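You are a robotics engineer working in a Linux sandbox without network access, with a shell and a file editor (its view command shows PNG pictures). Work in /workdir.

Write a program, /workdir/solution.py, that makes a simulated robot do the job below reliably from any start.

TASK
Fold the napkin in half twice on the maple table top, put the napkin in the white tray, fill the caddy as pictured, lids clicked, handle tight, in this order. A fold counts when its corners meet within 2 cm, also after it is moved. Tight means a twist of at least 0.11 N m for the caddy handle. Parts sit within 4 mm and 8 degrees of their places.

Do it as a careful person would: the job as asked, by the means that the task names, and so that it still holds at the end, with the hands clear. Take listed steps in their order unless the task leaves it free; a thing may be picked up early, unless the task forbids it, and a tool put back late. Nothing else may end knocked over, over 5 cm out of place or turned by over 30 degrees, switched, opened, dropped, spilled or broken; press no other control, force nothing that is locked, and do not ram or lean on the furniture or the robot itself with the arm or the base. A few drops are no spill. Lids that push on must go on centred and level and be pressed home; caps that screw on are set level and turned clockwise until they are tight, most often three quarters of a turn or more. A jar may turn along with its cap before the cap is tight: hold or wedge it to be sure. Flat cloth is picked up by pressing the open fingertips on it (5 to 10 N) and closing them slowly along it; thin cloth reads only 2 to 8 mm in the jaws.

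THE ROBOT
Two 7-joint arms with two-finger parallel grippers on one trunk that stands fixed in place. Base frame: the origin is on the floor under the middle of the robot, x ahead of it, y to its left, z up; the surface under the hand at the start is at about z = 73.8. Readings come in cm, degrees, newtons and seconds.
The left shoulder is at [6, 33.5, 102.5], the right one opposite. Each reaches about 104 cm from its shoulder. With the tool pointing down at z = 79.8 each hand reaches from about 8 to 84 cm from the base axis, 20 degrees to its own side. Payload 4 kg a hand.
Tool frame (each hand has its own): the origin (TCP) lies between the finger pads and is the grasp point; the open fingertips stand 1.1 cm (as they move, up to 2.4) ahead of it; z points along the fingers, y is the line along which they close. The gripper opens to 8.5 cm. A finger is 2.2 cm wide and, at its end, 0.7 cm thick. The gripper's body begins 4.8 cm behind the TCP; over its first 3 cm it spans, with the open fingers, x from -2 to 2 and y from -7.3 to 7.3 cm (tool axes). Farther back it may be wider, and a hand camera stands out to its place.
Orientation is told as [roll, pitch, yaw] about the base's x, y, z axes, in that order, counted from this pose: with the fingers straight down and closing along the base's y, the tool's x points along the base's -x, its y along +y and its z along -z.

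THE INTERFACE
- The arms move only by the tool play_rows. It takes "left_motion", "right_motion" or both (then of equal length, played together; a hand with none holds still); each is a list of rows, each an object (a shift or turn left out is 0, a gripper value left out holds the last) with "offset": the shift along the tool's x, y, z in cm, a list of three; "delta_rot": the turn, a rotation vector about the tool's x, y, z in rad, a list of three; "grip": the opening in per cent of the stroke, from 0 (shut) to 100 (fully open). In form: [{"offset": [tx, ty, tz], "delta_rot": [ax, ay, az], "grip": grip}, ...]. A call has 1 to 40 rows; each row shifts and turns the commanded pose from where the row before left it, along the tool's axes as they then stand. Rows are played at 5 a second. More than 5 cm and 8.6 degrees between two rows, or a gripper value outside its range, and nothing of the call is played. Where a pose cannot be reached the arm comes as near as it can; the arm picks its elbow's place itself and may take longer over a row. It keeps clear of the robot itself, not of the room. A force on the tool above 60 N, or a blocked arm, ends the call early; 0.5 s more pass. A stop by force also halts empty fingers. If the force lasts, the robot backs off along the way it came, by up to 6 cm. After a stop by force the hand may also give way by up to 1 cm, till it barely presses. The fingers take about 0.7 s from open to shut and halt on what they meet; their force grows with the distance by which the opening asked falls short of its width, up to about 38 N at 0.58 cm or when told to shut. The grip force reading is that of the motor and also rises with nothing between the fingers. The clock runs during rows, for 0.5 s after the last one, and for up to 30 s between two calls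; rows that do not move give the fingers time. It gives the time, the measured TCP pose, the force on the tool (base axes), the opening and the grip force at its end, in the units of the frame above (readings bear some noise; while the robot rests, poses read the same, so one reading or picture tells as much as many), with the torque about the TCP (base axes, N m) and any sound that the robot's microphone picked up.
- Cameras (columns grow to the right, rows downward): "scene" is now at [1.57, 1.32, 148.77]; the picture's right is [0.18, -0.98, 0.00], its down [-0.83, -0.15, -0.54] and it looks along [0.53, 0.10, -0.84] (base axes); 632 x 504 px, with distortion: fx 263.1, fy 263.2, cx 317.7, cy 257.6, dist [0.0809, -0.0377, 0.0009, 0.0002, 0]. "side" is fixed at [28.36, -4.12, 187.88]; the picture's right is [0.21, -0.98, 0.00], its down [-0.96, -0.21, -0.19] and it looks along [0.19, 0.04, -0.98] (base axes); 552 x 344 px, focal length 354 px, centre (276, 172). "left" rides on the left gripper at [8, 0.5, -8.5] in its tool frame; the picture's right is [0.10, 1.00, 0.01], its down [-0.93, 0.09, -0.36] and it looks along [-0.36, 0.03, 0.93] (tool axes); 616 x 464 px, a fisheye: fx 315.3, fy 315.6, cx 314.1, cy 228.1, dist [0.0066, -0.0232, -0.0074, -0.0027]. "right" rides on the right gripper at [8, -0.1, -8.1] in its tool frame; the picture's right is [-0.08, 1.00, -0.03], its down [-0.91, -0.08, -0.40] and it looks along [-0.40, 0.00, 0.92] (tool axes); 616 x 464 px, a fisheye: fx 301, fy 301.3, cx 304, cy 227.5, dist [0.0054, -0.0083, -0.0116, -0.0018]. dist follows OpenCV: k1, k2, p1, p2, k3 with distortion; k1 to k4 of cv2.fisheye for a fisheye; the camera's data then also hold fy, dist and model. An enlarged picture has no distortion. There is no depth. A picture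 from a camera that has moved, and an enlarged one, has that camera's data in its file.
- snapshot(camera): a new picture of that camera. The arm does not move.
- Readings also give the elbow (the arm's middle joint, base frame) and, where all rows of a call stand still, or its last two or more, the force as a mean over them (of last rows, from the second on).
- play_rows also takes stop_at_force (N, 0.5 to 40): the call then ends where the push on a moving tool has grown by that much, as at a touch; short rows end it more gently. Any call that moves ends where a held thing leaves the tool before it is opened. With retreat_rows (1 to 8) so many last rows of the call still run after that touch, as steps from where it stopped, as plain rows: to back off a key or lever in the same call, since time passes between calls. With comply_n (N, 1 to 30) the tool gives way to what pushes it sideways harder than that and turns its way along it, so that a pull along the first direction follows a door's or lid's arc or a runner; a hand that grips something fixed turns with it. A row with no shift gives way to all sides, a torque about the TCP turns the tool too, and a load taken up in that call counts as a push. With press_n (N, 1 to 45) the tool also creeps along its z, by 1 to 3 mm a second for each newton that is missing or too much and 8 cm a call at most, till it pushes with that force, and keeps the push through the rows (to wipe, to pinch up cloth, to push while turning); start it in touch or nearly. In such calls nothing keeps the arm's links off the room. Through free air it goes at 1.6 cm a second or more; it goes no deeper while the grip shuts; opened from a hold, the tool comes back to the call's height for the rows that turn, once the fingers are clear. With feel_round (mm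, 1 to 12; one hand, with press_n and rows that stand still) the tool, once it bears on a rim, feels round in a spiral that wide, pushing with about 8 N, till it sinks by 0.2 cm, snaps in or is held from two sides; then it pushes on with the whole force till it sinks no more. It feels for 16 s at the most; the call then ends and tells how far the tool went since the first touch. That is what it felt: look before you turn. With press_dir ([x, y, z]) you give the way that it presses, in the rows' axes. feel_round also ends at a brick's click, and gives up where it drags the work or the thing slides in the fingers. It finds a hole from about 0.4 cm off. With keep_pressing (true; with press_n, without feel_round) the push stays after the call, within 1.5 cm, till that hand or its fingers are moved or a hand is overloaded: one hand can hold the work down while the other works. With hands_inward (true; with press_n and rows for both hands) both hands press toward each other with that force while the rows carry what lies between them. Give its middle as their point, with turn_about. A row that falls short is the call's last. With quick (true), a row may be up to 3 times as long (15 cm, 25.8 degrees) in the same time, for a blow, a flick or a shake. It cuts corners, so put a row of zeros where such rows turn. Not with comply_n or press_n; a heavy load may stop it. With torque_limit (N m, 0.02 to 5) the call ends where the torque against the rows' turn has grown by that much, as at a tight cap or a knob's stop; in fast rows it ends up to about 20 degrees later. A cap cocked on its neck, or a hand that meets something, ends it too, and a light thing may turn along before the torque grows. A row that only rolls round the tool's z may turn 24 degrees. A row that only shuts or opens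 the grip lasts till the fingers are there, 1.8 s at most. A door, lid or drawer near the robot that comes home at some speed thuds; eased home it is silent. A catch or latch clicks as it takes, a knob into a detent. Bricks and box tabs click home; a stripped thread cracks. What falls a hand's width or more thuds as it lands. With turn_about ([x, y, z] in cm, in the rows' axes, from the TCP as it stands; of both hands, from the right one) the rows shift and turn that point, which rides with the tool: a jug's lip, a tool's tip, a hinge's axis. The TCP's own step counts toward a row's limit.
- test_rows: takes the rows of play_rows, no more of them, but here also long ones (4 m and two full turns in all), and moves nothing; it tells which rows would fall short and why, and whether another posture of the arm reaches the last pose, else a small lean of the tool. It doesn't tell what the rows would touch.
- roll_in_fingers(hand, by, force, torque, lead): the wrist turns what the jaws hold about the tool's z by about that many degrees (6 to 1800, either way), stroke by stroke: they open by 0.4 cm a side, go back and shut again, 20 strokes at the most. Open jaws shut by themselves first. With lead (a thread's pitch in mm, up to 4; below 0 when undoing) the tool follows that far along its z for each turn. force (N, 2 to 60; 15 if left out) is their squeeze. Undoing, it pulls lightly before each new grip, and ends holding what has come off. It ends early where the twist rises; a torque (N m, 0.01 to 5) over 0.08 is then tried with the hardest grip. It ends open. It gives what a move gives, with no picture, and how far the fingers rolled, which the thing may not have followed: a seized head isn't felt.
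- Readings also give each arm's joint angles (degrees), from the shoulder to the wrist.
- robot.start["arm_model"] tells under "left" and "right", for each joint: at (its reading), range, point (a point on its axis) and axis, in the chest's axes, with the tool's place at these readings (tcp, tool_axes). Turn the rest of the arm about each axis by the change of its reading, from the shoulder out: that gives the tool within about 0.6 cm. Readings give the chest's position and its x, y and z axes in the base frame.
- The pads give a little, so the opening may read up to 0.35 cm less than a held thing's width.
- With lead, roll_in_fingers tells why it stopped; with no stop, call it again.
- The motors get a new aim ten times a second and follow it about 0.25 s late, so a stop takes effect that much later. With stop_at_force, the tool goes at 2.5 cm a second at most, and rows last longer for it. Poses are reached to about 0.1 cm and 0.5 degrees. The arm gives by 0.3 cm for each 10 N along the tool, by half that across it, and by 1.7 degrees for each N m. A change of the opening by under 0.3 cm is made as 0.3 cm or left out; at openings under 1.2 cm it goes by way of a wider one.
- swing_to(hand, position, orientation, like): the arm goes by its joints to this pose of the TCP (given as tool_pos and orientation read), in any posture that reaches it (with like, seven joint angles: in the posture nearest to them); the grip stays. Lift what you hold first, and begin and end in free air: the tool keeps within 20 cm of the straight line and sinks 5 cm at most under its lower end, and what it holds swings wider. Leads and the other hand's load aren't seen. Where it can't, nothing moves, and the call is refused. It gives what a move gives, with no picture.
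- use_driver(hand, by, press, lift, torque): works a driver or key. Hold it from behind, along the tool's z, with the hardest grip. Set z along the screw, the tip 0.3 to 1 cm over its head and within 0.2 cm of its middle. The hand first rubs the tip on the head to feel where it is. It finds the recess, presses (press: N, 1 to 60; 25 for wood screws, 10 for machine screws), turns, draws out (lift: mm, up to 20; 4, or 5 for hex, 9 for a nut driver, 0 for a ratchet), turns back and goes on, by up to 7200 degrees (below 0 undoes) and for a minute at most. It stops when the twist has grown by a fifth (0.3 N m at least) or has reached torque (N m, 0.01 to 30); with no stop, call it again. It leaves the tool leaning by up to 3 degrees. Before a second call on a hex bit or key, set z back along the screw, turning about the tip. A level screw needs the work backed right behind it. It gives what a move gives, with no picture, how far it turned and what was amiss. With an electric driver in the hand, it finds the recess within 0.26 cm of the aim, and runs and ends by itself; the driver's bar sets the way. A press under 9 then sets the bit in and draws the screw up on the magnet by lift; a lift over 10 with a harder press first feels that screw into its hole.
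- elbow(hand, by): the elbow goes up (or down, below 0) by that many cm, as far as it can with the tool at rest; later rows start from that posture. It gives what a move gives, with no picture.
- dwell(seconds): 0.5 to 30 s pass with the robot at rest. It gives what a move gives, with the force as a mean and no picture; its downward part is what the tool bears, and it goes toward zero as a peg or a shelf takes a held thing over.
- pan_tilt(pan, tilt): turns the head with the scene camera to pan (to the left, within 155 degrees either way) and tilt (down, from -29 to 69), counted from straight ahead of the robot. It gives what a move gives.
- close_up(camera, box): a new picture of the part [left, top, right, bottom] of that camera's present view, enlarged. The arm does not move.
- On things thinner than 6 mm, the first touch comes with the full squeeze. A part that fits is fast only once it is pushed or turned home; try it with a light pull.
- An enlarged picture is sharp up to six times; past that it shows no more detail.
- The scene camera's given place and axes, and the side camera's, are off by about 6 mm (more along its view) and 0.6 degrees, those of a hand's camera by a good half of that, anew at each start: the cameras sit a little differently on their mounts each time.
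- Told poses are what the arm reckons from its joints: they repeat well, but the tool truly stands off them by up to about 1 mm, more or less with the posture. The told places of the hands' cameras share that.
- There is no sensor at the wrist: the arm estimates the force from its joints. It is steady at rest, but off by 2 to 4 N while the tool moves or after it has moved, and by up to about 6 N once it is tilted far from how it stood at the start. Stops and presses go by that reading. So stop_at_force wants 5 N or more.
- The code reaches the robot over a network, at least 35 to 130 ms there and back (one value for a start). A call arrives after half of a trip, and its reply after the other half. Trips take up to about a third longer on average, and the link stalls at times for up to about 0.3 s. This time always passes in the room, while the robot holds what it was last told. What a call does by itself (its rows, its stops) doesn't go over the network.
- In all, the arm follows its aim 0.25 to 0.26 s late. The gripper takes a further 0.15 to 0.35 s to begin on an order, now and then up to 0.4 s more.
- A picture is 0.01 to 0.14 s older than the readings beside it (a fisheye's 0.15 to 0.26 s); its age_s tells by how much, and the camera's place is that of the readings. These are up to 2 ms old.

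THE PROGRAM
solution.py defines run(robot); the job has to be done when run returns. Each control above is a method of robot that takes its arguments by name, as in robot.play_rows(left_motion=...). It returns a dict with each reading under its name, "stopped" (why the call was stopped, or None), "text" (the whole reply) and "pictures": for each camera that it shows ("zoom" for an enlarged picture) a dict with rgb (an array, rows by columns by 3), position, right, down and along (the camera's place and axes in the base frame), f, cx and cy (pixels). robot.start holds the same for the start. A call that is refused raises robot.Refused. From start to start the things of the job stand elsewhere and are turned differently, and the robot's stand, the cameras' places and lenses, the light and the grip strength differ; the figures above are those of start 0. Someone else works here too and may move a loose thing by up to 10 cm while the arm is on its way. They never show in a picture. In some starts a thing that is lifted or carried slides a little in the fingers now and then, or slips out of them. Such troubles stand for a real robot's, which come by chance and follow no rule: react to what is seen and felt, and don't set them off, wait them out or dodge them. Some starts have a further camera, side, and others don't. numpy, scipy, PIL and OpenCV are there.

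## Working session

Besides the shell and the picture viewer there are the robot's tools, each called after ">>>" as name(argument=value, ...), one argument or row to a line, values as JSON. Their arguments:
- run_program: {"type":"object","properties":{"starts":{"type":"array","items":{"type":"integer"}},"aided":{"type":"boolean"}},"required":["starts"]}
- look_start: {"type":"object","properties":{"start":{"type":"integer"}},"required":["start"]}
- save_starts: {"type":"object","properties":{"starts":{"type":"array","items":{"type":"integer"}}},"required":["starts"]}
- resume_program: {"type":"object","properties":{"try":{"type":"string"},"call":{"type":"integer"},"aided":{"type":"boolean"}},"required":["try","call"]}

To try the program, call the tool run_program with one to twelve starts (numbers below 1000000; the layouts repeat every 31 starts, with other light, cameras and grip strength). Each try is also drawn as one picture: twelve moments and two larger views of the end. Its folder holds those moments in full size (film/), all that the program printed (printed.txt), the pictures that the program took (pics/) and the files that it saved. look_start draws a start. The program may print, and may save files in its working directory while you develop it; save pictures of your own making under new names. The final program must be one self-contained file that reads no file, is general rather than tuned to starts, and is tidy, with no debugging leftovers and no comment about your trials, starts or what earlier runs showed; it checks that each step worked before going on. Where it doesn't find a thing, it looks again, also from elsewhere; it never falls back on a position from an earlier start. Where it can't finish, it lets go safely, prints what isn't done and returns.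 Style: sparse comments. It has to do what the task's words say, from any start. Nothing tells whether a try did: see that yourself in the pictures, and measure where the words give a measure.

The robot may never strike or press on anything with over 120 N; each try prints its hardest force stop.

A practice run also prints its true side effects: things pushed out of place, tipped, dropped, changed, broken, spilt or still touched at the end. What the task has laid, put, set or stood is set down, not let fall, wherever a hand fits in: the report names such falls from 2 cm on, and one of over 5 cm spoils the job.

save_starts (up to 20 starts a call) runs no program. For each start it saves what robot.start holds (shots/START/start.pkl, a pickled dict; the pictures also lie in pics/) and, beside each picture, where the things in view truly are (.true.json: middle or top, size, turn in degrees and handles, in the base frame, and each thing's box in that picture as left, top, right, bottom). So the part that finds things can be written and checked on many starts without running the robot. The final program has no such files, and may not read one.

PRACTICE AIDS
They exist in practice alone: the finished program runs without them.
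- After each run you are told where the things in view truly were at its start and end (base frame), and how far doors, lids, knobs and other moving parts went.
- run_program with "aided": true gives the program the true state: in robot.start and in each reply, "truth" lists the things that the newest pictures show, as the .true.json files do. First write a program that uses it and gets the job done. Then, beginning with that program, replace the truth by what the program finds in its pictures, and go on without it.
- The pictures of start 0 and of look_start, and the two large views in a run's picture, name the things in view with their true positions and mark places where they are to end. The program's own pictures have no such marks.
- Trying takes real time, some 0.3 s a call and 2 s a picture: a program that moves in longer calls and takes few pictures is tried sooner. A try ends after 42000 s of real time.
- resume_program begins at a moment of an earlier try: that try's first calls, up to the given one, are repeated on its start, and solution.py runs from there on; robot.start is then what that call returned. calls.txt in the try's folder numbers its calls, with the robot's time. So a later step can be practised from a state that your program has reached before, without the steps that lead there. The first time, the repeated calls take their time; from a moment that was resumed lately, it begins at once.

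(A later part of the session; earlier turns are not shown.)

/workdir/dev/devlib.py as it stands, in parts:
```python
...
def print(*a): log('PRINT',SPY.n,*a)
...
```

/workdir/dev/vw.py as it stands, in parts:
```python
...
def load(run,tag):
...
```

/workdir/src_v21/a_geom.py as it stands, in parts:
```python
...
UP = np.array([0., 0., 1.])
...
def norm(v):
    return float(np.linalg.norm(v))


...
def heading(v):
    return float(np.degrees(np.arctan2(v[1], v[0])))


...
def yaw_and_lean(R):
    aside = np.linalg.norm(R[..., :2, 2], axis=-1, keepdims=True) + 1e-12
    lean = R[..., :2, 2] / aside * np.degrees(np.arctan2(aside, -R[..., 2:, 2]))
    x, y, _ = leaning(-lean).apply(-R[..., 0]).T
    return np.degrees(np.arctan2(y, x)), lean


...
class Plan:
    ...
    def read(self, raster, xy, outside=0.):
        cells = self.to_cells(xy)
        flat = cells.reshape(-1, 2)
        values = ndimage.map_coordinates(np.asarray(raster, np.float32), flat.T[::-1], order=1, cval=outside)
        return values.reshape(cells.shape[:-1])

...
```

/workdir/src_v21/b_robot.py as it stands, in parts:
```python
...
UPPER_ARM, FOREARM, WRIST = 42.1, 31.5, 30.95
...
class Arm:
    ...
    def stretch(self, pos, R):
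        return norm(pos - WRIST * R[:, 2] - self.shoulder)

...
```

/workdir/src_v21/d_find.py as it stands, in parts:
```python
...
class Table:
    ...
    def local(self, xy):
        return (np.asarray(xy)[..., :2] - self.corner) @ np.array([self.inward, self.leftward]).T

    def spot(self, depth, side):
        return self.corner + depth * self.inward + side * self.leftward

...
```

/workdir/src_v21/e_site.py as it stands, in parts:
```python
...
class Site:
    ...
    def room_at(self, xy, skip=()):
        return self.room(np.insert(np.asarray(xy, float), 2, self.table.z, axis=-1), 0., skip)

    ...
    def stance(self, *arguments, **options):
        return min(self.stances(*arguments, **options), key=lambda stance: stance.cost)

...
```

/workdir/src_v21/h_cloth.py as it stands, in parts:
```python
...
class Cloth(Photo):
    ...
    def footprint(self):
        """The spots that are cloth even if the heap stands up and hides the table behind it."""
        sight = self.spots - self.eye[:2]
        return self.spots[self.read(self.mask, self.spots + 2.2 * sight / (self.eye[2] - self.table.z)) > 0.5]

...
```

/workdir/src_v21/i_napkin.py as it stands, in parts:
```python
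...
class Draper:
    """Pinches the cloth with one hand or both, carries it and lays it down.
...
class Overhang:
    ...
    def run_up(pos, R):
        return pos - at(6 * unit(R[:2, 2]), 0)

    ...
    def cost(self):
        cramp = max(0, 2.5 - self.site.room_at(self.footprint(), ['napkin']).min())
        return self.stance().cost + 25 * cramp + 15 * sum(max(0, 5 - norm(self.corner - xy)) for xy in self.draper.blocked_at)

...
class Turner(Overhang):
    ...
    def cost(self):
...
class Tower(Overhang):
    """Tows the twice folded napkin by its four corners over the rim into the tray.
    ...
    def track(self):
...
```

```bash
cd /workdir && grep -v '^  #' runs/156_start247/log.txt | cut -c1-150 | grep -v '^NAP' | head -120
```

```text
calib [ 0.02  0.44  0.24 -0.44 -0.3   0.01 -0.13 -0.33  0.11 -0.08  0.01 -0.07] rms 0.14534281337955546 [12, 10, 6, 12, 8]
CHECK z 0.01 9 [0.05 0.03 0.02 0.03 0.04 0.02 0.06 0.04 0.02]
place Turner right 31 82
place Tower left 53 411
lane 44.57380530343431
strays {'purple shaker': 0, 'pink shaker': 1, 'yellow shaker': 0, 'blue lid': 1}
strays {'purple shaker': 0, 'pink shaker': 1, 'blue lid': 1}
strays {'pink shaker': 1, 'blue lid': 0}
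strays {'pink shaker': 1}
take -60 (4.7, 14, True) proper
pinched 8 [('left', [31.0, 36.0], 0.73)]
take -117 (4.7, 14, True) proper
pinched 16 [('right', [9.4, 46.9], 0.19)]
carried [('left', 0.0, 0), ('right', 1.6, 1)]
stretched 26.2 -> 41.2 pull 2.0 1
take -104 (4.7, 14, True) proper
pinched 0 [('left', [10.4, 47.7], 0.51)]
stretched 20.9 -> 31.1 pull 2.0 1
pinched 28 [('left', [6.0, 59.8], 0.19), ('right', [5.5, 29.7], 0.51)]
stretched 30.1 -> 31.0 pull 1.3 4
lengths [26.4] span 31.0 side [ 15.96 -16.3 ]
place Turner right 31 37
  half -1.1,29.3,-3.3 -1.1,61.6,-4.0 20.3,62.7,4.0 21.0,30.5,2.9 g 0.19 0.19 call 152
  down -1.0,29.1,-4.7 -1.1,61.3,-4.6 -2.3,61.9,-0.3 -1.9,30.0,-0.7 g 0.19 0.19 call 154
  opened -0.1,29.2,-6.2 -0.0,61.0,-6.3 -1.0,61.5,-6.1 -0.5,29.8,-5.9 g 4.0 4.0 call 158
slide left 12
packet [[0.1, 61.5], [-4.4, 30.2]] [ 31.67  16.14 506.68   0.86]
slide left 2
packet [[2.2, 61.6], [-4.3, 30.5]] [ 31.75  16.43 522.36   0.86]
slide left 3
packet [[2.1, 61.6], [-3.6, 30.3]] [ 31.79  16.54 524.63   0.85]
slide left 3
packet [[2.1, 61.5], [-2.9, 30.1]] [ 31.87  16.53 525.62   0.85]
  beneath -2.3,30.7,1.1 2.2,60.8,-0.0 2.5,61.3,0.4 -2.0,31.0,0.9 g 5.99 5.99 call 197
  taken -1.6,32.4,0.3: -2.1,30.1,1.6 2.3,61.0,-0.0 2.7,61.6,0.3 -1.8,30.6,1.4 g 5.99 0.19 call 199
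pull
arc 30 [[-44.0, 1.0], [-14.0, 34.0]]
slipped ['left']
  over -1.0,30.8,6.3 2.7,60.2,-0.0 3.2,60.7,0.3 -0.7,31.3,6.0 g 3.0 0.19 call 212
packet [[2.7, 60.9], [-3.8, 29.3]] [ 32.29  16.41 515.88   0.88]
seen spread 0.0
packet [[2.7, 60.9], [-3.8, 29.3]] [ 32.29  16.41 515.72   0.88]
place Turner right 31 37
slide left 2
packet [[2.6, 61.1], [-3.3, 29.4]] [ 32.25  16.38 518.6    0.9 ]
  beneath -2.8,29.7,1.1 2.6,60.4,-0.0 3.1,60.9,0.3 -2.1,30.1,0.9 g 5.99 5.99 call 236
  taken -1.6,31.6,0.3: -2.5,29.4,1.6 2.6,60.4,-0.0 3.1,60.9,0.4 -1.9,29.7,1.4 g 5.99 0.19 call 238
pull
arc 31 [[-44.0, 3.0], [-11.0, 30.0]]
carried [('left', 4.7, 4), ('right', 6.7, 7)]
  over 1.9,54.0,9.0 2.5,60.3,-0.0 2.9,60.7,0.3 2.1,53.8,8.5 g 0.43 0.19 call 247
packet [[2.3, 60.8], [-0.3, 44.5]] [ 16.6   16.47 271.37   0.64]
seen spread 0.7
packet [[2.3, 60.8], [-0.3, 44.5]] [ 16.56  16.47 271.6    0.65]
take -126 (4.5, 7, False) 
pinched 24 [('left', [7.4, 53.8], 0.16)]
take -149 (4.7, 14, True) proper
pinched 4 [('right', [4.3, 43.9], 0.41)]
stretched 26.4 -> 40.7 pull 4.1 1
take -113 (4.7, 14, True) proper
pinched 0 [('left', [10.3, 49.5], 0.19)]
stretched 22.7 -> 30.4 pull 1.9 1
parts 8 0
slide left 3
pinched 21 [('left', [5.9, 59.3], 0.43), ('right', [3.9, 28.9], 0.41)]
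stretched 30.4 -> 31.5 pull 2.1 4
lengths [25.48] span 31.5 side [ 17.15 -15.02]
parts 8 0
slide left 3
pinched 17 [('left', [7.3, 60.4], 0.65), ('right', [3.8, 29.6], 0.68)]
slipped ['left']
PRINT 387 the napkin slipped out of the fingers; looking again
parts 8 0
take -14 (5.6, 14, False) 
pinched 7 [('left', [6.2, 54.3], 0.24)]
take -141 (4.7, 14, True) proper
pinched 4 [('right', [3.8, 40.8], 0.51)]
stretched 26.1 -> 40.8 pull 2.5 1
take -109 (4.7, 14, True) proper
pinched 1 [('left', [12.5, 50.2], 0.19)]
stretched 22.6 -> 30.6 pull 3.3 1
parts 8 0
pinched 24 [('left', [6.5, 59.4], 0.24), ('right', [5.3, 29.5], 0.19)]
stretched 29.9 -> 30.8 pull 2.0 4
lengths [24.44] span 30.8 side [ 18.03 -13.97]
parts 8 0
slide left 3
pinched 20 [('left', [8.2, 61.5], 0.59), ('right', [3.8, 30.9], 0.51)]
stretched 31.1 -> 31.9 pull -0.0 3
lengths [26.93] span 31.9 side [ 15.84 -16.12]
place Turner right 31 34
  half 20.7,62.4,3.9 20.1,30.0,2.9 -0.5,30.8,-4.6 -1.5,62.7,-4.5 g 0.16 0.19 call 535
  down -2.3,62.6,-0.9 -1.8,30.0,-0.6 -0.5,30.6,-5.2 -1.6,62.4,-5.0 g 0.16 0.19 call 537
  opened -0.6,62.3,-6.2 -1.1,30.5,-6.1 0.3,30.7,-6.1 -0.4,62.2,-6.2 g 4.08 4.05 call 541
slide left 14
packet [[0.2, 62.5], [-5.1, 31.5]] [ 31.49  16.18 506.81   0.84]
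slide left 2
packet [[1.9, 62.6], [-4.1, 31.7]] [ 31.47  16.33 520.04   0.81]
slide left 2
packet [[2.0, 62.5], [-3.1, 31.4]] [ 31.5   16.39 519.39   0.81]
  beneath 2.3,62.0,0.1 -2.6,32.1,1.0 -2.5,32.1,0.9 2.1,62.0,-0.0 g 5.97 6.05 call 573
  taken -1.6,33.7,0.3: 2.3,62.0,0.1 -2.4,31.7,1.5 -2.5,31.8,1.4 2.1,62.0,-0.0 g 5.97 0.19 call 575
pull
arc 31 [[-43.0, 2.0], [-14.0, 35.0]]
carried [('left', 6.0, 4), ('right', 7.2, 13)]
  over 2.8,61.6,0.1 1.3,54.9,9.1 1.3,54.9,9.2 2.6,61.7,-0.0 g 0.32 0.19 call 584
packet [[1.8, 62.0], [0.2, 45.3]] [ 16.71  16.76 275.38   0.76]
seen spread 0.1
packet [[1.8, 62.0], [0.2, 45.3]] [ 16.71  16.76 275.44   0.76]
place Tower left 53 375
slide left 8
packet [[-3.6, 52.8], [3.3, 37.2]] [ 17.06  16.88 278.41   0.87]
place Tower left 53 375
PRINT 608 the hand met something on its way beneath the corners; looking again
packet [[-3.6, 52.8], [3.3, 37.2]] [ 17.06  16.86 278.39   0.87]
place Tower left 53 446
PRINT 618 the hand met something on its way beneath the corners; looking again
packet [[-3.6, 52.8], [3.3, 37.2]] [ 17.06  16.88 278.32   0.87]
place Tower left 53 517
PRINT 631 the hand met something on its way beneath the corners; looking again
```

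```bash
cd /workdir && grep -v '^  #' runs/156_start247/log.txt | cut -c1-130 | grep -v '^NAP' | sed -n 121,175p; grep -E '^  #(24[5-7]|58[2-4]|60[3-8]|61[4-8]) ' runs/156_start247/log.txt | cut -c1-330
```

```text
packet [[-3.6, 52.8], [3.3, 37.2]] [ 17.06  16.86 278.26   0.87]
place Tower left 49 532
slide left 1
packet [[-3.6, 48.8], [3.7, 33.3]] [ 17.18  16.87 279.9    0.85]
place Tower left 49 532
  beneath -2.5,49.0,1.1 -3.0,48.4,0.9 -2.7,46.2,1.4 -2.7,49.0,0.6 g 5.97 4.43 call 650
  taken -1.8,46.4,0.1: -2.4,49.3,0.8 -2.7,48.8,0.6 -2.5,46.6,0.1 -2.5,49.3,0.7 g 0.27 4.43 call 652
track 103 0 [[-2.0, 47.0], [15.0, 61.0], [29.0, 82.0]] [-101.  -95.]
carried [('left', 4.0, 16)]
carried [('left', 8.3, 25)]
PRINT 665 the arms cannot carry the napkin that way; looking again
packet [[-5.2, 51.8], [-3.8, 35.7]] [ 16.18  16.89 274.16   0.86]
place Tower left 49 532
slide left 3
packet [[-4.5, 49.0], [2.6, 33.6]] [ 16.99  16.66 278.98   0.85]
place Tower left 49 532
slide left 1
packet [[-3.7, 48.7], [3.2, 33.1]] [ 16.99  16.66 278.24   0.87]
place Tower left 49 532
  beneath -2.5,49.0,1.0 -3.0,48.3,0.8 -2.7,46.2,0.8 -2.5,49.0,0.7 g 6.05 4.43 call 691
  taken -1.8,46.4,0.0: -2.1,49.3,0.8 -2.6,48.7,0.6 -2.5,46.6,0.1 -2.3,49.3,0.7 g 0.32 4.43 call 693
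track 102 0 [[-2.0, 47.0], [15.0, 61.0], [30.0, 82.0]] [-101.  -94.]
carried [('left', 4.3, 13)]
carried [('left', 7.9, 24)]
PRINT 706 the arms cannot carry the napkin that way; looking again
packet [[-4.8, 52.4], [-5.0, 36.5]] [ 15.93  16.73 270.63   0.87]
parts 8 0
take -82 (4.7, 14, True) proper
pinched 9 [('left', [8.3, 36.6], 0.57)]
take -56 (4.7, 14, True) proper
pinched 19 [('right', [13.7, 49.5], 0.19)]
carried [('left', 0.1, 0), ('right', 2.1, 1)]
stretched 12.5 -> 21.2 pull 2.3 1
take -137 (4.7, 14, True) proper
pinched 9 [('left', [4.5, 55.3], 0.19)]
stretched 26.0 -> 30.1 pull 2.2 1
parts 8 0
slide left 3
pinched 23 [('left', [6.5, 60.4], 0.68), ('right', [4.0, 29.8], 0.51)]
carried [('left', 0.7, 0), ('right', 1.5, 0)]
stretched 30.6 -> 31.6 pull 0.7 4
lengths [26.29] span 31.6 side [ 15.86 -16.19]
place Turner right 31 34
  half -0.9,62.2,-3.5 -1.3,30.3,-3.2 20.9,30.5,2.8 20.6,63.0,3.9 g 0.19 0.16 call 804
  down -0.7,63.3,-5.2 -0.5,31.3,-4.9 -1.3,30.5,-0.9 -2.1,62.7,-0.3 g 0.19 0.16 call 806
  opened 0.0,63.4,-6.2 0.2,31.7,-6.4 -0.1,31.5,-5.9 -1.7,63.1,-5.4 g 4.0 3.97 call 810
slide left 14
packet [[-0.2, 63.2], [-4.1, 31.8]] [ 31.58  16.19 509.04   0.85]
slide left 3
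packet [[2.0, 63.2], [-4.3, 32.4]] [ 31.49  16.32 518.44   0.82]
slide left 3
packet [[2.6, 62.3], [-3.6, 31.1]] [ 31.83  16.22 521.55   0.85]
slide left 2
packet [[2.5, 62.2], [-3.2, 31.1]] [ 31.66  16.31 521.08   0.86]
  beneath 2.7,62.0,-0.0 -2.5,32.0,0.7 -2.3,31.6,1.0 4.0,61.7,0.7 g 5.99 5.99 call 850
  #245 close_up {'camera': 'scene', 'box': [211, 215, 320, 302]} r1.1 t  
  #246 play_rows  r39.5 t495.9 L [39.38, 47.09, 80.13] [46.0, -0.2, -147.0] F[0.1, -0.8, 1.6] g0.43 j[-72, 49, -21, 117, -40, 44, 58] R [29.69, 36.78, 81.95] [12.7, 23.5, -144.5] F[1.2, -0.7, -2.1] g0.19 j[91, 69, 33, 40, -6, 67, -45] 
  #247 snapshot {'camera': 'scene'} r1.0 t  
  #582 close_up {'camera': 'scene', 'box': [206, 217, 315, 304]} r0.7 t  
  #583 play_rows  r28.4 t1185.2 L [38.87, 47.08, 81.11] [43.0, -2.1, -146.7] F[-0.1, 0.8, 0.2] g0.32 j[-77, 48, -31, 117, -28, 40, 42] R [28.7, 37.1, 82.24] [12.3, 22.1, -143.6] F[-1.1, 0.0, -2.1] g0.19 j[94, 71, 45, 38, -19, 70, -39] 
  #584 snapshot {'camera': 'scene'} r0.9 t  
  #603 play_rows  r2.8 t1221.4 L [17.61, 47.97, 92.7] [48.1, -6.0, -126.4] F[1.4, 0.8, 0.2] g5.97 j[-99, 23, 2, 130, -29, 72, 66] 
  #604 play_rows  r1.4 t1223.5 L [23.65, 36.02, 78.44] [75.0, 9.8, -134.2] F[2.0, 1.6, 0.4] g5.97 j[-111, 77, -10, 137, -41, 42, 114] 
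  #605 play_rows  r0.5 t1224.3 L [23.66, 36.05, 78.49] [74.8, 9.8, -134.2] F[1.4, 2.0, 0.4] g5.97 j[-111, 77, -10, 138, -41, 42, 114] 
  #606 play_rows {'stop_at_force': 10} r4.3 t1227.6 L [27.41, 32.65, 74.32] [74.8, 9.8, -134.2] F[2.2, 1.5, 0.7] g5.97 j[-112, 91, -17, 138, -50, 26, 122] 
  #607 play_rows  r0.5 t1228.3 L [27.39, 32.66, 74.32] [74.8, 9.8, -134.2] F[2.2, 1.6, 0.7] g5.97 j[-112, 91, -17, 138, -50, 26, 122] 
  #608 play_rows  r1.5 t1229.3 L [23.9, 35.9, 77.71] [74.6, 9.8, -134.2] F[2.0, 0.3, 0.2] g5.97 j[-111, 79, -10, 137, -41, 40, 115] 
  #614 play_rows  r1.8 t1242.5 L [23.78, 36.1, 78.27] [74.7, 9.9, -134.4] F[1.2, 1.0, 0.1] g5.97 j[-110, 77, -9, 137, -42, 42, 116] 
  #615 play_rows  r0.7 t1243.4 L [23.73, 35.99, 75.7] [74.9, 9.9, -134.3] F[1.6, 1.0, 1.5] g5.97 j[-110, 82, -9, 134, -42, 41, 117] 
  #616 play_rows {'stop_at_force': 10} r1.0 t1244.9 L [24.92, 34.86, 75.07] [74.8, 9.9, -134.3] F[2.2, 1.6, 1.4] g5.97 j[-110, 84, -11, 136, -44, 37, 119] 
  #617 play_rows  r0.5 t1245.6 L [24.91, 34.87, 75.06] [74.8, 9.9, -134.3] F[2.2, 1.6, 1.4] g5.97 j[-110, 84, -11, 136, -44, 36, 119] 
  #618 play_rows  r0.5 t1246.4 L [23.73, 35.94, 77.88] [74.5, 9.4, -134.4] F[3.6, 1.2, 0.2] g5.97 j[-110, 78, -9, 137, -42, 41, 116] 
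```

View /workdir/runs/156_start247/film.png

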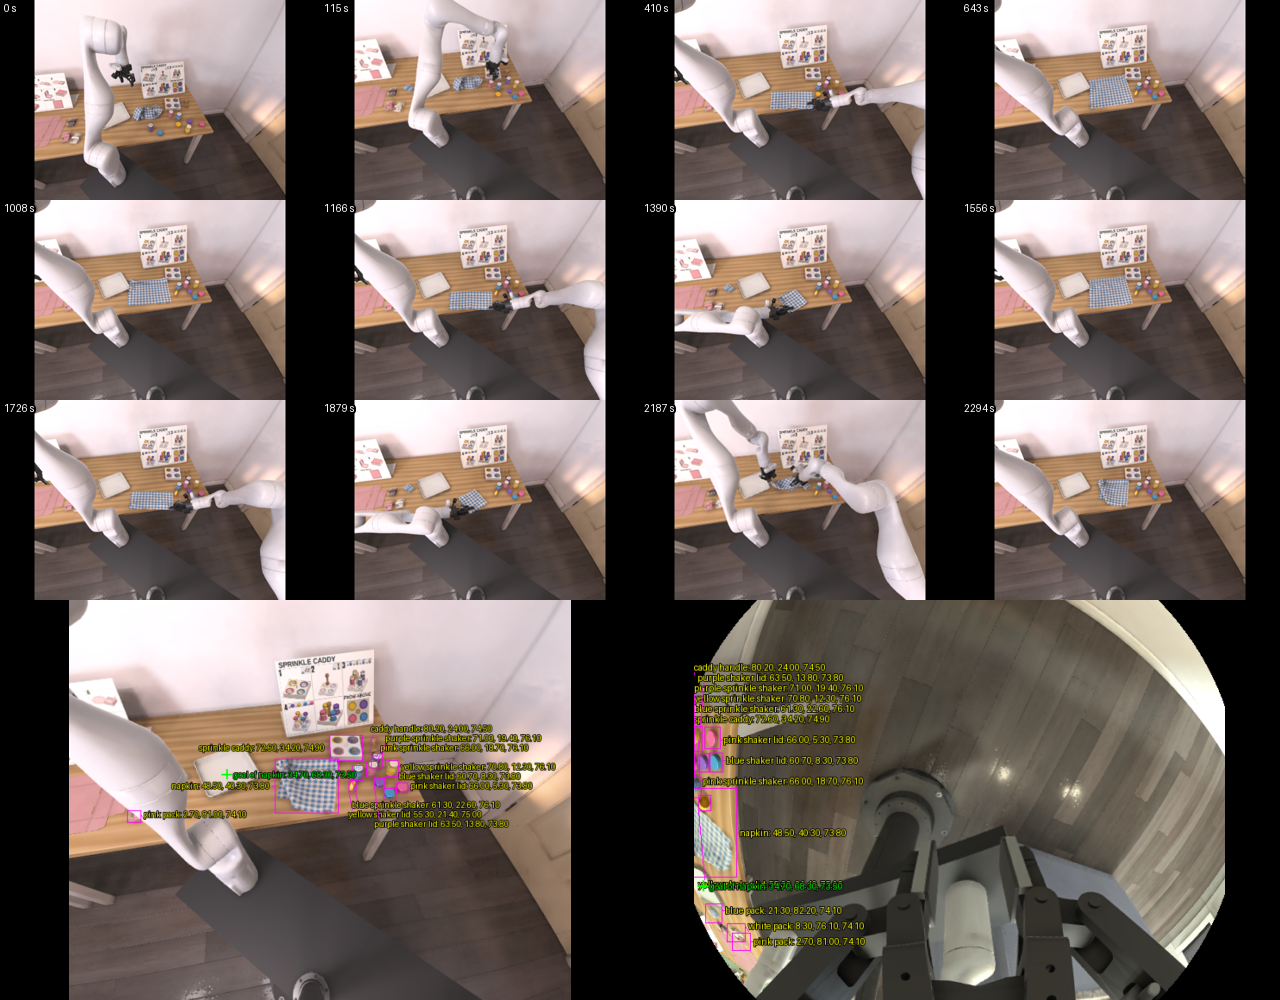

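```bash
cd /workdir && grep -E '^  #(64[4-9]|65[0-9]|66[0-5]) ' runs/156_start247/log.txt | grep -v -E 'snapshot|close_up' | cut -c1-260; echo; grep -E 'stopped|force' runs/156_start247/log.txt | grep -v 'stop_at_force' | cut -c1-330 | head -12;  grep -v '^  #' runs/156_start247/log.txt | cut -c1-130 | grep -v '^NAP' | sed -n 176,230p | grep -E 'PRINT|carried|track|place|taken'
```

```text
  #644 play_rows  r3.3 t1296.9 L [19.25, 48.28, 92.72] [47.5, -6.1, -126.3] F[0.9, 1.5, 1.3] g5.97 j[-117, 25, -25, 129, -25, 65, 53] 
  #645 elbow {'by': 25} r0.8 t1298.2 L [19.19, 48.28, 92.66] [47.8, -5.7, -126.4] F[3.0, 0.5, 1.0] g5.97 j[-106, 23, -10, 130, -29, 68, 60] 
  #646 play_rows  r1.6 t1300.8 L [26.45, 33.0, 77.9] [74.9, 9.3, -134.0] F[2.8, 0.5, 0.5] g5.97 j[-115, 86, -19, 142, -44, 26, 114] 
  #647 play_rows  r1.0 t1302.1 L [26.44, 33.11, 74.59] [75.0, 9.8, -134.4] F[1.4, 0.8, 1.5] g5.97 j[-114, 90, -17, 137, -42, 27, 115] 
  #648 play_rows {'stop_at_force': 10} r1.9 t1305.1 L [31.0, 29.07, 73.4] [74.6, 9.4, -134.1] F[1.8, 1.2, 1.3] g5.97 j[-118, 105, -29, 140, -49, 5, 118] 
  #649 play_rows  r6.0 t1308.3 L [31.02, 29.22, 76.2] [74.6, 9.8, -134.1] F[2.0, 0.9, 0.3] g5.97 j[-118, 103, -33, 144, -50, 2, 116] 
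  #651 play_rows  r8.2 t1310.9 L [30.43, 30.24, 73.75] [75.6, 9.9, -134.5] F[1.8, -1.4, 5.3] g0.27 j[-115, 101, -26, 139, -48, 13, 118] 
  #653 play_rows  r5.3 t1312.3 L [30.4, 30.4, 74.64] [75.0, 9.8, -134.3] F[1.2, -0.1, 0.1] g0.27 j[-116, 100, -28, 140, -49, 11, 118] 
  #654 play_rows  r9.6 t1314.4 L [29.36, 29.55, 74.64] [65.8, -4.2, -149.8] F[-1.0, -0.3, 2.8] g0.27 j[-87, 80, -25, 138, -52, 23, 96] stopped in row 8 (left hand): the force on the tool passed its limit at 79 N (the readings are from after the stop); the comm
  #655 play_rows  r10.5 t1317.1 L [29.48, 29.5, 74.62] [65.8, -3.5, -149.2] F[0.3, 0.1, 1.5] g0.27 j[-89, 81, -26, 138, -53, 22, 98] stopped in row 11 (left hand): the force on the tool passed its limit at 69 N (the readings are from after the stop); the comma
  #656 play_rows  r11.3 t1320.1 L [29.53, 29.52, 74.46] [65.5, -4.0, -149.0] F[1.1, 0.1, 1.0] g0.27 j[-89, 81, -26, 138, -53, 21, 97] stopped in row 12 (left hand): the force on the tool passed its limit at 66 N (the readings are from after the stop); the comm
  #657 play_rows  r13.6 t1323.2 L [29.43, 29.8, 74.58] [66.3, -4.1, -147.4] F[1.6, 2.6, 0.9] g0.27 j[-91, 82, -26, 138, -53, 21, 98] stopped in row 13 (left hand): the force on the tool passed its limit at 71 N (the readings are from after the stop); the comma
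  #659 play_rows  r7.9 t1325.1 L [28.08, 30.25, 75.49] [67.1, 0.6, -151.6] F[0.9, -2.9, 0.3] g0.27 j[-90, 79, -23, 138, -46, 26, 98] stopped in row 5 (left hand): the force on the tool passed its limit at 70 N (the readings are from after the stop); the comman
  #660 play_rows  r5.9 t1326.5 L [27.97, 30.57, 75.65] [67.7, 1.3, -150.4] F[-0.6, 0.6, 1.9] g0.27 j[-92, 79, -23, 138, -46, 26, 98] stopped in row 5 (left hand): the force on the tool passed its limit at 67 N (the readings are from after the stop); the comman
  #661 play_rows  r8.0 t1328.2 L [27.89, 30.78, 75.62] [68.1, 1.0, -150.0] F[-2.9, -0.3, 2.9] g0.27 j[-92, 79, -23, 137, -45, 27, 98] stopped in row 6 (left hand): the force on the tool passed its limit at 71 N (the readings are from after the stop); the comma
  #662 play_rows  r7.8 t1330.1 L [28.07, 30.6, 75.74] [68.0, 0.9, -149.8] F[1.1, -1.1, 1.6] g0.27 j[-93, 80, -24, 138, -45, 26, 98] stopped in row 7 (left hand): the force on the tool passed its limit at 72 N (the readings are from after the stop); the command
  #663 play_rows  r3.5 t1331.1 L [28.05, 30.51, 75.81] [68.1, 1.3, -149.6] F[-0.7, -2.6, -0.1] g1.57 j[-93, 80, -24, 138, -45, 26, 98] 
  #664 play_rows  r5.4 t1332.8 L [26.15, 33.81, 77.28] [67.9, 1.1, -149.9] F[2.3, 0.1, 0.5] g4.51 j[-93, 72, -18, 135, -39, 37, 93] 
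  #665 play_rows  r2.3 t1333.8 L [26.14, 33.77, 83.33] [67.7, 1.2, -150.0] F[2.2, 0.1, 0.6] g4.51 j[-93, 60, -20, 139, -39, 43, 88] 

  #207 play_rows  r18.4 t428.0 L [52.03, 28.69, 79.71] [1.5, -0.6, -145.4] F[0.7, 0.4, -0.7] g0.0 j[3, 39, -2, 103, -1, 38, -38] R [43.13, 18.06, 79.23] [-57.5, 0.9, -151.4] F[0.0, -1.3, -0.5] g0.19 j[22, 65, -15, 78, -58, 55, 44] stopped in row 5 (left hand): the held thing left the tool; the commanded pose is now the measured 
  #383 play_rows  r4.8 t765.7 L [31.14, 46.33, 79.01] [0.0, -19.7, 135.8] F[-0.6, 0.8, -0.7] g0.0 j[-15, 33, -6, 128, 34, 36, 24] R [49.68, 21.68, 77.97] [-0.1, 0.2, -57.8] F[-0.2, -0.5, -2.7] g0.19 j[48, 71, -14, 34, 13, 76, 67] stopped in row 4 (left hand): the held thing left the tool; the commanded pose is now the measured o
  #654 play_rows  r9.6 t1314.4 L [29.36, 29.55, 74.64] [65.8, -4.2, -149.8] F[-1.0, -0.3, 2.8] g0.27 j[-87, 80, -25, 138, -52, 23, 96] stopped in row 8 (left hand): the force on the tool passed its limit at 79 N (the readings are from after the stop); the commanded pose is now the mea
  #655 play_rows  r10.5 t1317.1 L [29.48, 29.5, 74.62] [65.8, -3.5, -149.2] F[0.3, 0.1, 1.5] g0.27 j[-89, 81, -26, 138, -53, 22, 98] stopped in row 11 (left hand): the force on the tool passed its limit at 69 N (the readings are from after the stop); the commanded pose is now the me
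  #656 play_rows  r11.3 t1320.1 L [29.53, 29.52, 74.46] [65.5, -4.0, -149.0] F[1.1, 0.1, 1.0] g0.27 j[-89, 81, -26, 138, -53, 21, 97] stopped in row 12 (left hand): the force on the tool passed its limit at 66 N (the readings are from after the stop); the commanded pose is now the me
  #657 play_rows  r13.6 t1323.2 L [29.43, 29.8, 74.58] [66.3, -4.1, -147.4] F[1.6, 2.6, 0.9] g0.27 j[-91, 82, -26, 138, -53, 21, 98] stopped in row 13 (left hand): the force on the tool passed its limit at 71 N (the readings are from after the stop); the commanded pose is now the me
  #659 play_rows  r7.9 t1325.1 L [28.08, 30.25, 75.49] [67.1, 0.6, -151.6] F[0.9, -2.9, 0.3] g0.27 j[-90, 79, -23, 138, -46, 26, 98] stopped in row 5 (left hand): the force on the tool passed its limit at 70 N (the readings are from after the stop); the commanded pose is now the mea
  #660 play_rows  r5.9 t1326.5 L [27.97, 30.57, 75.65] [67.7, 1.3, -150.4] F[-0.6, 0.6, 1.9] g0.27 j[-92, 79, -23, 138, -46, 26, 98] stopped in row 5 (left hand): the force on the tool passed its limit at 67 N (the readings are from after the stop); the commanded pose is now the mea
  #661 play_rows  r8.0 t1328.2 L [27.89, 30.78, 75.62] [68.1, 1.0, -150.0] F[-2.9, -0.3, 2.9] g0.27 j[-92, 79, -23, 137, -45, 27, 98] stopped in row 6 (left hand): the force on the tool passed its limit at 71 N (the readings are from after the stop); the commanded pose is now the mea
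  #662 play_rows  r7.8 t1330.1 L [28.07, 30.6, 75.74] [68.0, 0.9, -149.8] F[1.1, -1.1, 1.6] g0.27 j[-93, 80, -24, 138, -45, 26, 98] stopped in row 7 (left hand): the force on the tool passed its limit at 72 N (the readings are from after the stop); the commanded pose is now the mea
  #695 play_rows  r11.5 t1395.8 L [29.25, 29.48, 74.75] [66.2, -3.9, -150.6] F[-0.3, -0.2, -1.3] g0.27 j[-83, 78, -20, 137, -58, 29, 103] stopped in row 8 (left hand): the force on the tool passed its limit at 69 N (the readings are from after the stop); the commanded pose is now the mea
  #696 play_rows  r15.0 t1398.7 L [29.29, 29.5, 74.4] [65.3, -3.5, -150.2] F[1.0, 0.7, 0.8] g0.27 j[-84, 79, -21, 138, -59, 26, 104] stopped in row 12 (left hand): the force on the tool passed its limit at 66 N (the readings are from after the stop); the commanded pose is now the me
  taken -1.7,33.1,-0.2: 2.8,62.1,-0.0 -2.6,31.5,0.8 -2.2,30.9,1.2 4.1,61.9,0.6 g 5.99 0.19 call 852
carried [('left', 6.1, 4), ('right', 7.2, 6)]
place Tower left 49 532
place Tower left 49 532
place Tower left 49 532
  taken -1.7,46.2,-0.1: -2.8,48.3,0.3 -2.3,47.0,0.1 -2.1,49.2,0.8 -1.9,48.5,0.5 g 0.32 4.48 call 896
track 103 0 [[-2.0, 46.0], [15.0, 61.0], [30.0, 82.0]] [-102.  -95.]
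carried [('left', 3.7, 26)]
carried [('left', 4.8, 27)]
carried [('left', 9.5, 47)]
PRINT 909 the arms cannot carry the napkin that way; looking again
place Tower left 49 532
place Tower left 49 532
  taken -1.7,46.0,-0.3: 10.1,55.1,0.2 8.8,54.5,0.6 11.2,54.4,0.9 10.3,54.6,0.3 g 0.27 4.48 call 935
track 104 0 [[-2.0, 46.0], [15.0, 60.0], [30.0, 81.0]] [-103.  -95.]
carried [('left', 3.6, 26)]
carried [('left', 5.1, 27)]
PRINT 946 the arms cannot carry the napkin that way; looking again
place Tower left 49 532
place Tower left 49 532
place Tower left 49 532
  taken -1.7,46.5,-0.2: 18.2,41.3,0.1 17.5,41.9,0.6 17.5,39.9,0.7 17.7,40.9,0.1 g 0.27 6.05 call 980
track 103 0 [[-2.0, 46.0], [15.0, 61.0], [30.0, 82.0]] [-101.  -95.]
carried [('left', 3.8, 26)]
carried [('left', 7.8, 28)]
PRINT 990 the arms cannot carry the napkin that way; looking again
place Tower left 49 532
```

```bash
cd /workdir && cat dev/vw.py; sed -n 1,75p src/a_geom.py
```

```text
# offline: load(run,tag) -> site with .cloth, truth
import pickle,glob,types
src=''.join(open(f).read() for f in sorted(glob.glob('/workdir/src/*.py')))
exec(compile(src,'src','exec'))
np.set_printoptions(precision=2,suppress=True,linewidth=200)
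def log(*a): pass
def snapshot(*a): pass
class Fake:
    Refused=KeyError
    def __init__(s,k): s.start=pickle.load(open(f'/workdir/dev/starts/{k}.pkl','rb'))
def load(run,tag):
    k=int(run.split('start')[1]); bot=Bot(Fake(k)); site=Site(bot); b=bot
    d=pickle.load(open(f'/workdir/runs/{run}/state_{tag}.pkl','rb'))
    b.errors,b.whites,b.wood=d['errors'],d['whites'],d['wood']; site.table=Table.__new__(Table); site.table.__dict__.update(d['table'])
    site.caddy,site.tray=Sighting(*d['caddy']),Sighting(*d['tray']); site.parts={n:Sighting(*p) for n,p in d['parts'].items()}
    site.fitted,site.ahead,site.arm,site.heap=d['fitted'],d['ahead'],getattr(b,d['arm']),d['heap']
    v,truth=pickle.load(open(f'/workdir/runs/{run}/view_{tag}.pkl','rb')); v['rgb']=cv2.imdecode(v['rgb'],1)
    view=View.__new__(View); view.__dict__.update(v)
    site.cloth=Cloth(site,view,site.table.spot(17,48),36)
    return site,truth
"""Fold the napkin twice, lay it in the tray, then assemble the sprinkle caddy."""
import collections
import contextlib
import copy
import functools
import itertools
import re

import cv2
import numpy as np
from scipy import ndimage, optimize
from scipy.spatial.distance import pdist
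from scipy.spatial.transform import Rotation

UP = np.array([0., 0., 1.])
TOOL_DOWN = np.diag([-1., 1., -1.])


class Trouble(Exception):
    """A step did not work out."""


def norm(v):
    return float(np.linalg.norm(v))


def unit(v):
    return np.asarray(v, float) / max(norm(v), 1e-9)


def wrap(angle, period=360.):
    return (angle + period / 2) % period - period / 2


def heading(v):
    return float(np.degrees(np.arctan2(v[1], v[0])))


def way(angle):
    return np.array([np.cos(np.radians(angle)), np.sin(np.radians(angle))])


def spun(offset, yaw):
    return offset[0] * way(yaw) + offset[1] * way(yaw + 90)


def perp(v):
    return np.array([-v[1], v[0]])


def at(xy, z):
    return np.array([xy[0], xy[1], z], float)


def turn(axis, angle):
    return Rotation.from_rotvec(unit(axis) * np.radians(angle)).as_matrix()


def rotvec(R):
    return Rotation.from_matrix(R).as_rotvec()


def angle_between(Ra, Rb):
    return float(np.degrees(norm(rotvec(Ra.T @ Rb))))


def leaning(lean):
    return Rotation.from_rotvec(np.radians(lean) @ [[0, -1, 0], [1, 0, 0]])


def tool(yaw, lean=(0., 0.)):
    """Tool axes: turned by yaw, then the fingers swung from straight down toward lean (degrees)."""
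    return (leaning(lean) * Rotation.from_rotvec(np.multiply.outer(np.radians(yaw), UP))).as_matrix() @ TOOL_DOWN
```

```bash
cd /workdir && grep -E '^NAP' runs/156_start247/log.txt | sed -n 44,52p | cut -c1-60; cat > dev/h1.py <<'EOF'
exec(open('dev/vw.py').read())
import sys
site,truth=load('156_start247',int(sys.argv[1])); tb=site.table; L=site.bot.left
print('shoulder',tb.local(L.shoulder),L.shoulder[2]-tb.z,'tray',tb.local(site.tray.xy),site.tray.yaw-tb.yaw,'caddy',tb.local(site.caddy.xy),'yaw',tb.yaw)
D=Draper(site); site.parts={}
for t in range(20,62,3):
    T=Tower(D,L,tb.spot(-Tower.OVERHANG,t),tb.yaw+Tower.SKEW); c,pos,R=T.stance(); y,l=yaw_and_lean(R)
    print(t,'stance %.0f track %.0f all %.0f'%(c,T.track.cost,T.cost()),'lean %.0f splay %.0f'%(norm(l),heading(l)-tb.yaw+90),'stretch %.1f %.1f %.1f'%(L.stretch(pos,R),L.stretch(pos+4*UP,R),L.stretch(T.run_up(pos,R),R)),'room %.1f'%site.room_at(T.footprint(),['napkin']).min(),T.run_up(pos,R),pos-WRIST*R[:,2])
EOF
python3 dev/h1.py 47
```

```text
NAP 43 call 529 0.84
NAP 44 call 534 0.74
NAP 45 call 550 0.47 0.5,62.1,0.1 -2.4,32.3,-4.7 -0.6,32.1,-
NAP 46 call 558 0.5 2.2,62.0,0.1 -2.9,32.2,-2.0 -2.2,32.1,-2
NAP 47 call 566 0.5 2.3,62.0,0.1 -2.5,32.0,-0.7 -2.1,31.9,-1
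NAP 48 call 582 0.47 2.7,61.7,0.1 -1.5,31.4,2.4 -1.5,31.4,2.
NAP 49 call 591 0.27 2.6,61.8,0.3 1.9,61.3,0.8 1.2,59.3,1.2 
NAP 50 call 594 0.27 2.6,61.8,0.3 1.9,61.3,0.8 1.2,59.3,1.2 
NAP 51 call 602 0.28 -2.6,53.2,-0.3 -3.1,52.5,0.2 -2.8,50.3,
shoulder [-17.84  67.51] 29.359992841497913 tray [27.19 73.31] 20.43337272235282 caddy [31.4  22.58] yaw 43.4022388682268
20 stance 32 track 119 all 152 lean 50 splay 5 stretch 31.8 30.9 26.7 room 8.1 [48.31 12.37 73.33] [35.07 24.12 93.23]
23 stance 117 track 113 all 230 lean 50 splay 5 stretch 29.3 28.3 24.5 room 6.9 [46.25 14.55 73.33] [33.01 26.3  93.23]
26 stance 203 track 109 all 312 lean 50 splay 5 stretch 27.0 25.9 22.5 room 6.3 [44.19 16.73 73.33] [30.95 28.48 93.23]
29 stance 446 track 105 all 551 lean 75 splay 5 stretch 26.7 23.6 24.8 room 6.7 [40.05 18.69 73.33] [22.18 34.55 81.34]
32 stance 548 track 102 all 650 lean 75 splay 5 stretch 25.7 22.5 24.5 room 7.2 [37.99 20.86 73.33] [20.12 36.73 81.34]
35 stance 640 track 101 all 741 lean 75 splay 5 stretch 25.0 21.8 24.5 room 7.6 [35.93 23.04 73.33] [18.06 38.91 81.34]
38 stance 673 track 100 all 773 lean 75 splay 5 stretch 24.7 21.4 25.0 room 8.1 [33.86 25.22 73.33] [15.99 41.09 81.34]
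41 stance 637 track 100 all 737 lean 75 splay 5 stretch 24.8 21.5 25.7 room 23.2 [31.8  27.4  73.33] [13.93 43.27 81.34]
44 stance 556 track 100 all 656 lean 75 splay 5 stretch 25.2 22.0 26.8 room 23.0 [29.74 29.58 73.33] [11.87 45.45 81.34]
47 stance 430 track 102 all 531 lean 75 splay 5 stretch 26.0 22.8 28.2 room 22.8 [27.68 31.76 73.33] [ 9.81 47.63 81.34]
50 stance 362 track 104 all 465 lean 75 splay 5 stretch 27.1 24.1 29.8 room 10.1 [25.62 33.94 73.33] [ 7.75 49.81 81.34]
53 stance 265 track 108 all 373 lean 75 splay 5 stretch 28.6 25.8 31.8 room 8.9 [23.91 36.5  73.38] [ 6.04 52.37 81.39]
56 stance 347 track 134 all 481 lean 70 splay 5 stretch 28.1 25.7 31.7 room 7.6 [22.41 38.89 73.4 ] [ 5.14 54.21 83.99]
59 stance 360 track 213 all 573 lean 70 splay 5 stretch 29.4 27.1 33.4 room 6.3 [19.65 40.29 73.4 ] [ 2.39 55.61 83.99]
```

```bash
cd /workdir && for d in runs/1[2-5]*_start{30,61,92,123,154,185,216}; do [ -f $d/log.txt ] || continue; echo == $d; grep -v '^  #' $d/log.txt | grep -E 'place Tower|track|DONE|FAILED|beneath the|cannot carry' | cut -c1-110 | uniq -c | tail -7; done 2>/dev/null | tail -50; grep -n -A32 -E '^  #1204 ' runs/156_start239/log.txt | grep -v -E 'close_up' | cut -c1-230
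```

```text
== runs/120_start30
      1 place Tower left 53 405
      1 NAPKIN FAILED the napkin does not lie folded in the tray
== runs/138_start30
      1 place Tower left 53 436
      1 NAPKIN FAILED the napkin does not lie folded in the tray
== runs/139_start30
      1 place Tower left 53 462
      1 NAPKIN FAILED the napkin does not lie folded in the tray
== runs/141_start30
      1 place Tower left 53 437
      1 PRINT 294 the arms cannot carry the napkin that way; looking again
      1 NAPKIN FAILED the napkin does not lie folded in the tray
== runs/148_start154
== runs/151_start185
      1 place Tower left 53 450
      2 place Tower left 53 414
      1 track 106 0 [[-2.0, 51.0], [16.0, 61.0], [30.0, 82.0]] [-99. -93.]
      1 NAPKIN DONE 498.5
1453:  #1204 play_rows  r1.5 t2473.8 L [77.46, 39.66, 86.39] [-0.8, 4.3, -140.1] F[-0.1, -3.2, -0.4] g0.0 j[-7, 68, -14, 26, 16, 84, -40] 
1454-  #1205 play_rows  r2.4 t2477.5 L [59.38, 19.54, 82.69] [0.0, -0.1, 160.1] F[-1.8, -1.4, 0.4] g5.25 j[-1, 49, -29, 80, 25, 57, -13] 
1455-  #1206 snapshot {'camera': 'left'} r0.7 t  
1456-  #1207 play_rows  r0.6 t2478.6 L [59.27, 19.4, 80.15] [0.0, -0.1, 160.1] F[1.2, -0.9, 0.1] g5.25 j[-1, 51, -27, 82, 26, 54, -14] 
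1457-  #1208 play_rows {'stop_at_force': 8} r1.8 t2481.3 L [59.27, 19.42, 75.58] [0.0, -0.1, 160.1] F[-0.2, -0.3, 0.8] g5.25 j[0, 55, -25, 83, 28, 49, -15] 
1458-  #1209 play_rows  r1.7 t2483.1 L [59.31, 19.42, 75.6] [0.1, 0.2, 159.7] F[-0.1, 0.5, -0.3] g3.89 j[0, 54, -26, 83, 28, 48, -14] 
1459-  #1210 snapshot {'camera': 'left'} r0.7 t  
1460-  #1211 play_rows  r4.6 t2487.1 L [71.01, 28.02, 89.42] [0.1, 0.4, -120.1] F[-2.5, -0.9, -0.2] g3.89 j[1, 55, -8, 47, 7, 78, -68] 
1461-  #1212 snapshot {'camera': 'left'} r0.8 t  
1462-  #1213 play_rows  r1.3 t2488.3 L [72.66, 30.65, 89.37] [-0.1, 0.0, -120.6] F[0.2, 0.6, -1.4] g3.89 j[-1, 58, -8, 40, 7, 82, -64] 
1463-  #1214 play_rows {'stop_at_force': 10} r3.1 t2491.3 L [72.71, 30.66, 83.95] [0.2, 0.4, -120.1] F[0.4, -0.3, 0.7] g3.89 j[-1, 60, -10, 46, 9, 74, -66] 
1464-  #1215 play_rows {'stop_at_force': 8} r2.9 t2493.7 L [72.73, 30.6, 81.83] [0.3, 0.4, -120.1] F[0.1, -0.7, 4.6] g3.89 j[-1, 62, -9, 48, 9, 71, -66] 
1465-  #1216 play_rows  r1.7 t2495.3 L [72.72, 30.6, 81.83] [0.1, 0.4, -120.1] F[-0.4, -1.7, -0.8] g5.05 j[-1, 62, -9, 47, 9, 71, -66] 
1466-  #1217 play_rows  r0.6 t2496.3 L [72.72, 30.6, 84.05] [0.2, 0.4, -120.1] F[0.1, 0.7, -0.2] g5.08 j[-1, 60, -9, 46, 9, 74, -66] 
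1467-  #1218 play_rows  r1.1 t2497.8 L [72.69, 30.64, 84.0] [0.1, 0.2, -120.1] F[0.0, -0.4, -1.4] g0.0 j[-1, 60, -9, 46, 8, 74, -66] 
1468-  #1219 play_rows  r0.7 t2498.6 L [72.73, 30.65, 83.48] [0.1, 0.2, -120.1] F[-0.5, -1.7, -0.6] g0.0 j[-1, 61, -9, 46, 8, 74, -66] 
1469-  #1220 play_rows {'press_dir': [-0.003490651415223732, -0.0017453177327606357, 0.9999923845803573], 'press_n': 24} r2.0 t2500.2 L [72.81, 30.61, 83.06] [0.6, 0.3, -120.1] F[-7.2, 0.2, 22.5] g0.0 j[-1, 61, -9, 47, 8, 72, -66]
1470-  #1221 play_rows {'press_dir': [-0.003490651415223732, -0.0017453177327606357, 0.9999923845803573], 'press_n': 30} r2.0 t2501.7 L [72.85, 30.59, 83.05] [0.8, 0.3, -120.0] F[-10.9, 0.5, 30.3] g0.0 j[-1, 61, -9, 47, 8, 72, -66
1471-lid 24 -0.09 -0.1
1472-  #1222 play_rows  r1.6 t2503.1 L [72.63, 30.81, 86.76] [-0.4, 0.2, -120.5] F[-0.2, 1.0, -0.9] g0.0 j[-1, 59, -9, 43, 8, 79, -65] 
1473-  #1223 play_rows  r2.0 t2505.9 L [64.35, 27.49, 82.7] [-0.1, -0.2, 170.2] F[2.5, 0.0, 0.0] g5.28 j[-6, 52, -24, 71, 22, 61, -10] 
1474-  #1224 snapshot {'camera': 'left'} r0.7 t  
1475-hollow 0.92
1476-  #1225 play_rows  r0.5 t2506.8 L [64.69, 27.54, 80.06] [0.2, 0.2, 170.3] F[0.3, -0.8, -0.2] g5.28 j[-6, 54, -24, 72, 22, 58, -10] 
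1477-  #1226 play_rows {'stop_at_force': 8} r1.4 t2509.4 L [64.53, 27.52, 75.68] [0.2, 0.1, 169.8] F[1.3, -1.1, 0.5] g5.28 j[-6, 58, -22, 74, 23, 53, -11] 
1478-  #1227 play_rows  r1.7 t2511.3 L [64.48, 27.49, 75.69] [-0.1, -0.1, 169.9] F[1.6, -1.0, -1.6] g3.89 j[-6, 58, -22, 74, 23, 53, -11] 
1479-  #1228 snapshot {'camera': 'left'} r0.7 t  
1480-  #1229 play_rows  r3.3 t2513.8 L [67.71, 38.29, 89.36] [0.3, 0.0, 160.0] F[-0.4, -1.1, 0.3] g3.89 j[-16, 53, -28, 57, 22, 75, 12] 
1481-  #1230 snapshot {'camera': 'left'} r0.8 t  
1482-slid ('lid', 'yellow') (array([-0.09,  0.04]), 0.8)
1483-  #1231 play_rows  r1.1 t2514.8 L [70.47, 37.16, 89.4] [-0.5, -0.3, 159.5] F[0.1, -0.9, -1.1] g3.89 j[-13, 56, -27, 48, 23, 79, 13] 
1484-  #1232 play_rows {'stop_at_force': 10} r3.5 t2517.8 L [70.47, 37.11, 84.11] [0.3, -0.1, 160.0] F[-0.1, -1.2, -1.0] g3.89 j[-14, 59, -26, 52, 23, 73, 12] 
1485-  #1233 play_rows {'stop_at_force': 8} r3.1 t2520.2 L [70.57, 37.21, 82.48] [-0.2, 0.1, 160.0] F[-1.6, -1.6, 0.8] g3.89 j[-13, 60, -25, 54, 23, 70, 12] stopped in row 9 (left hand): the force on the tool changed by as much as
```

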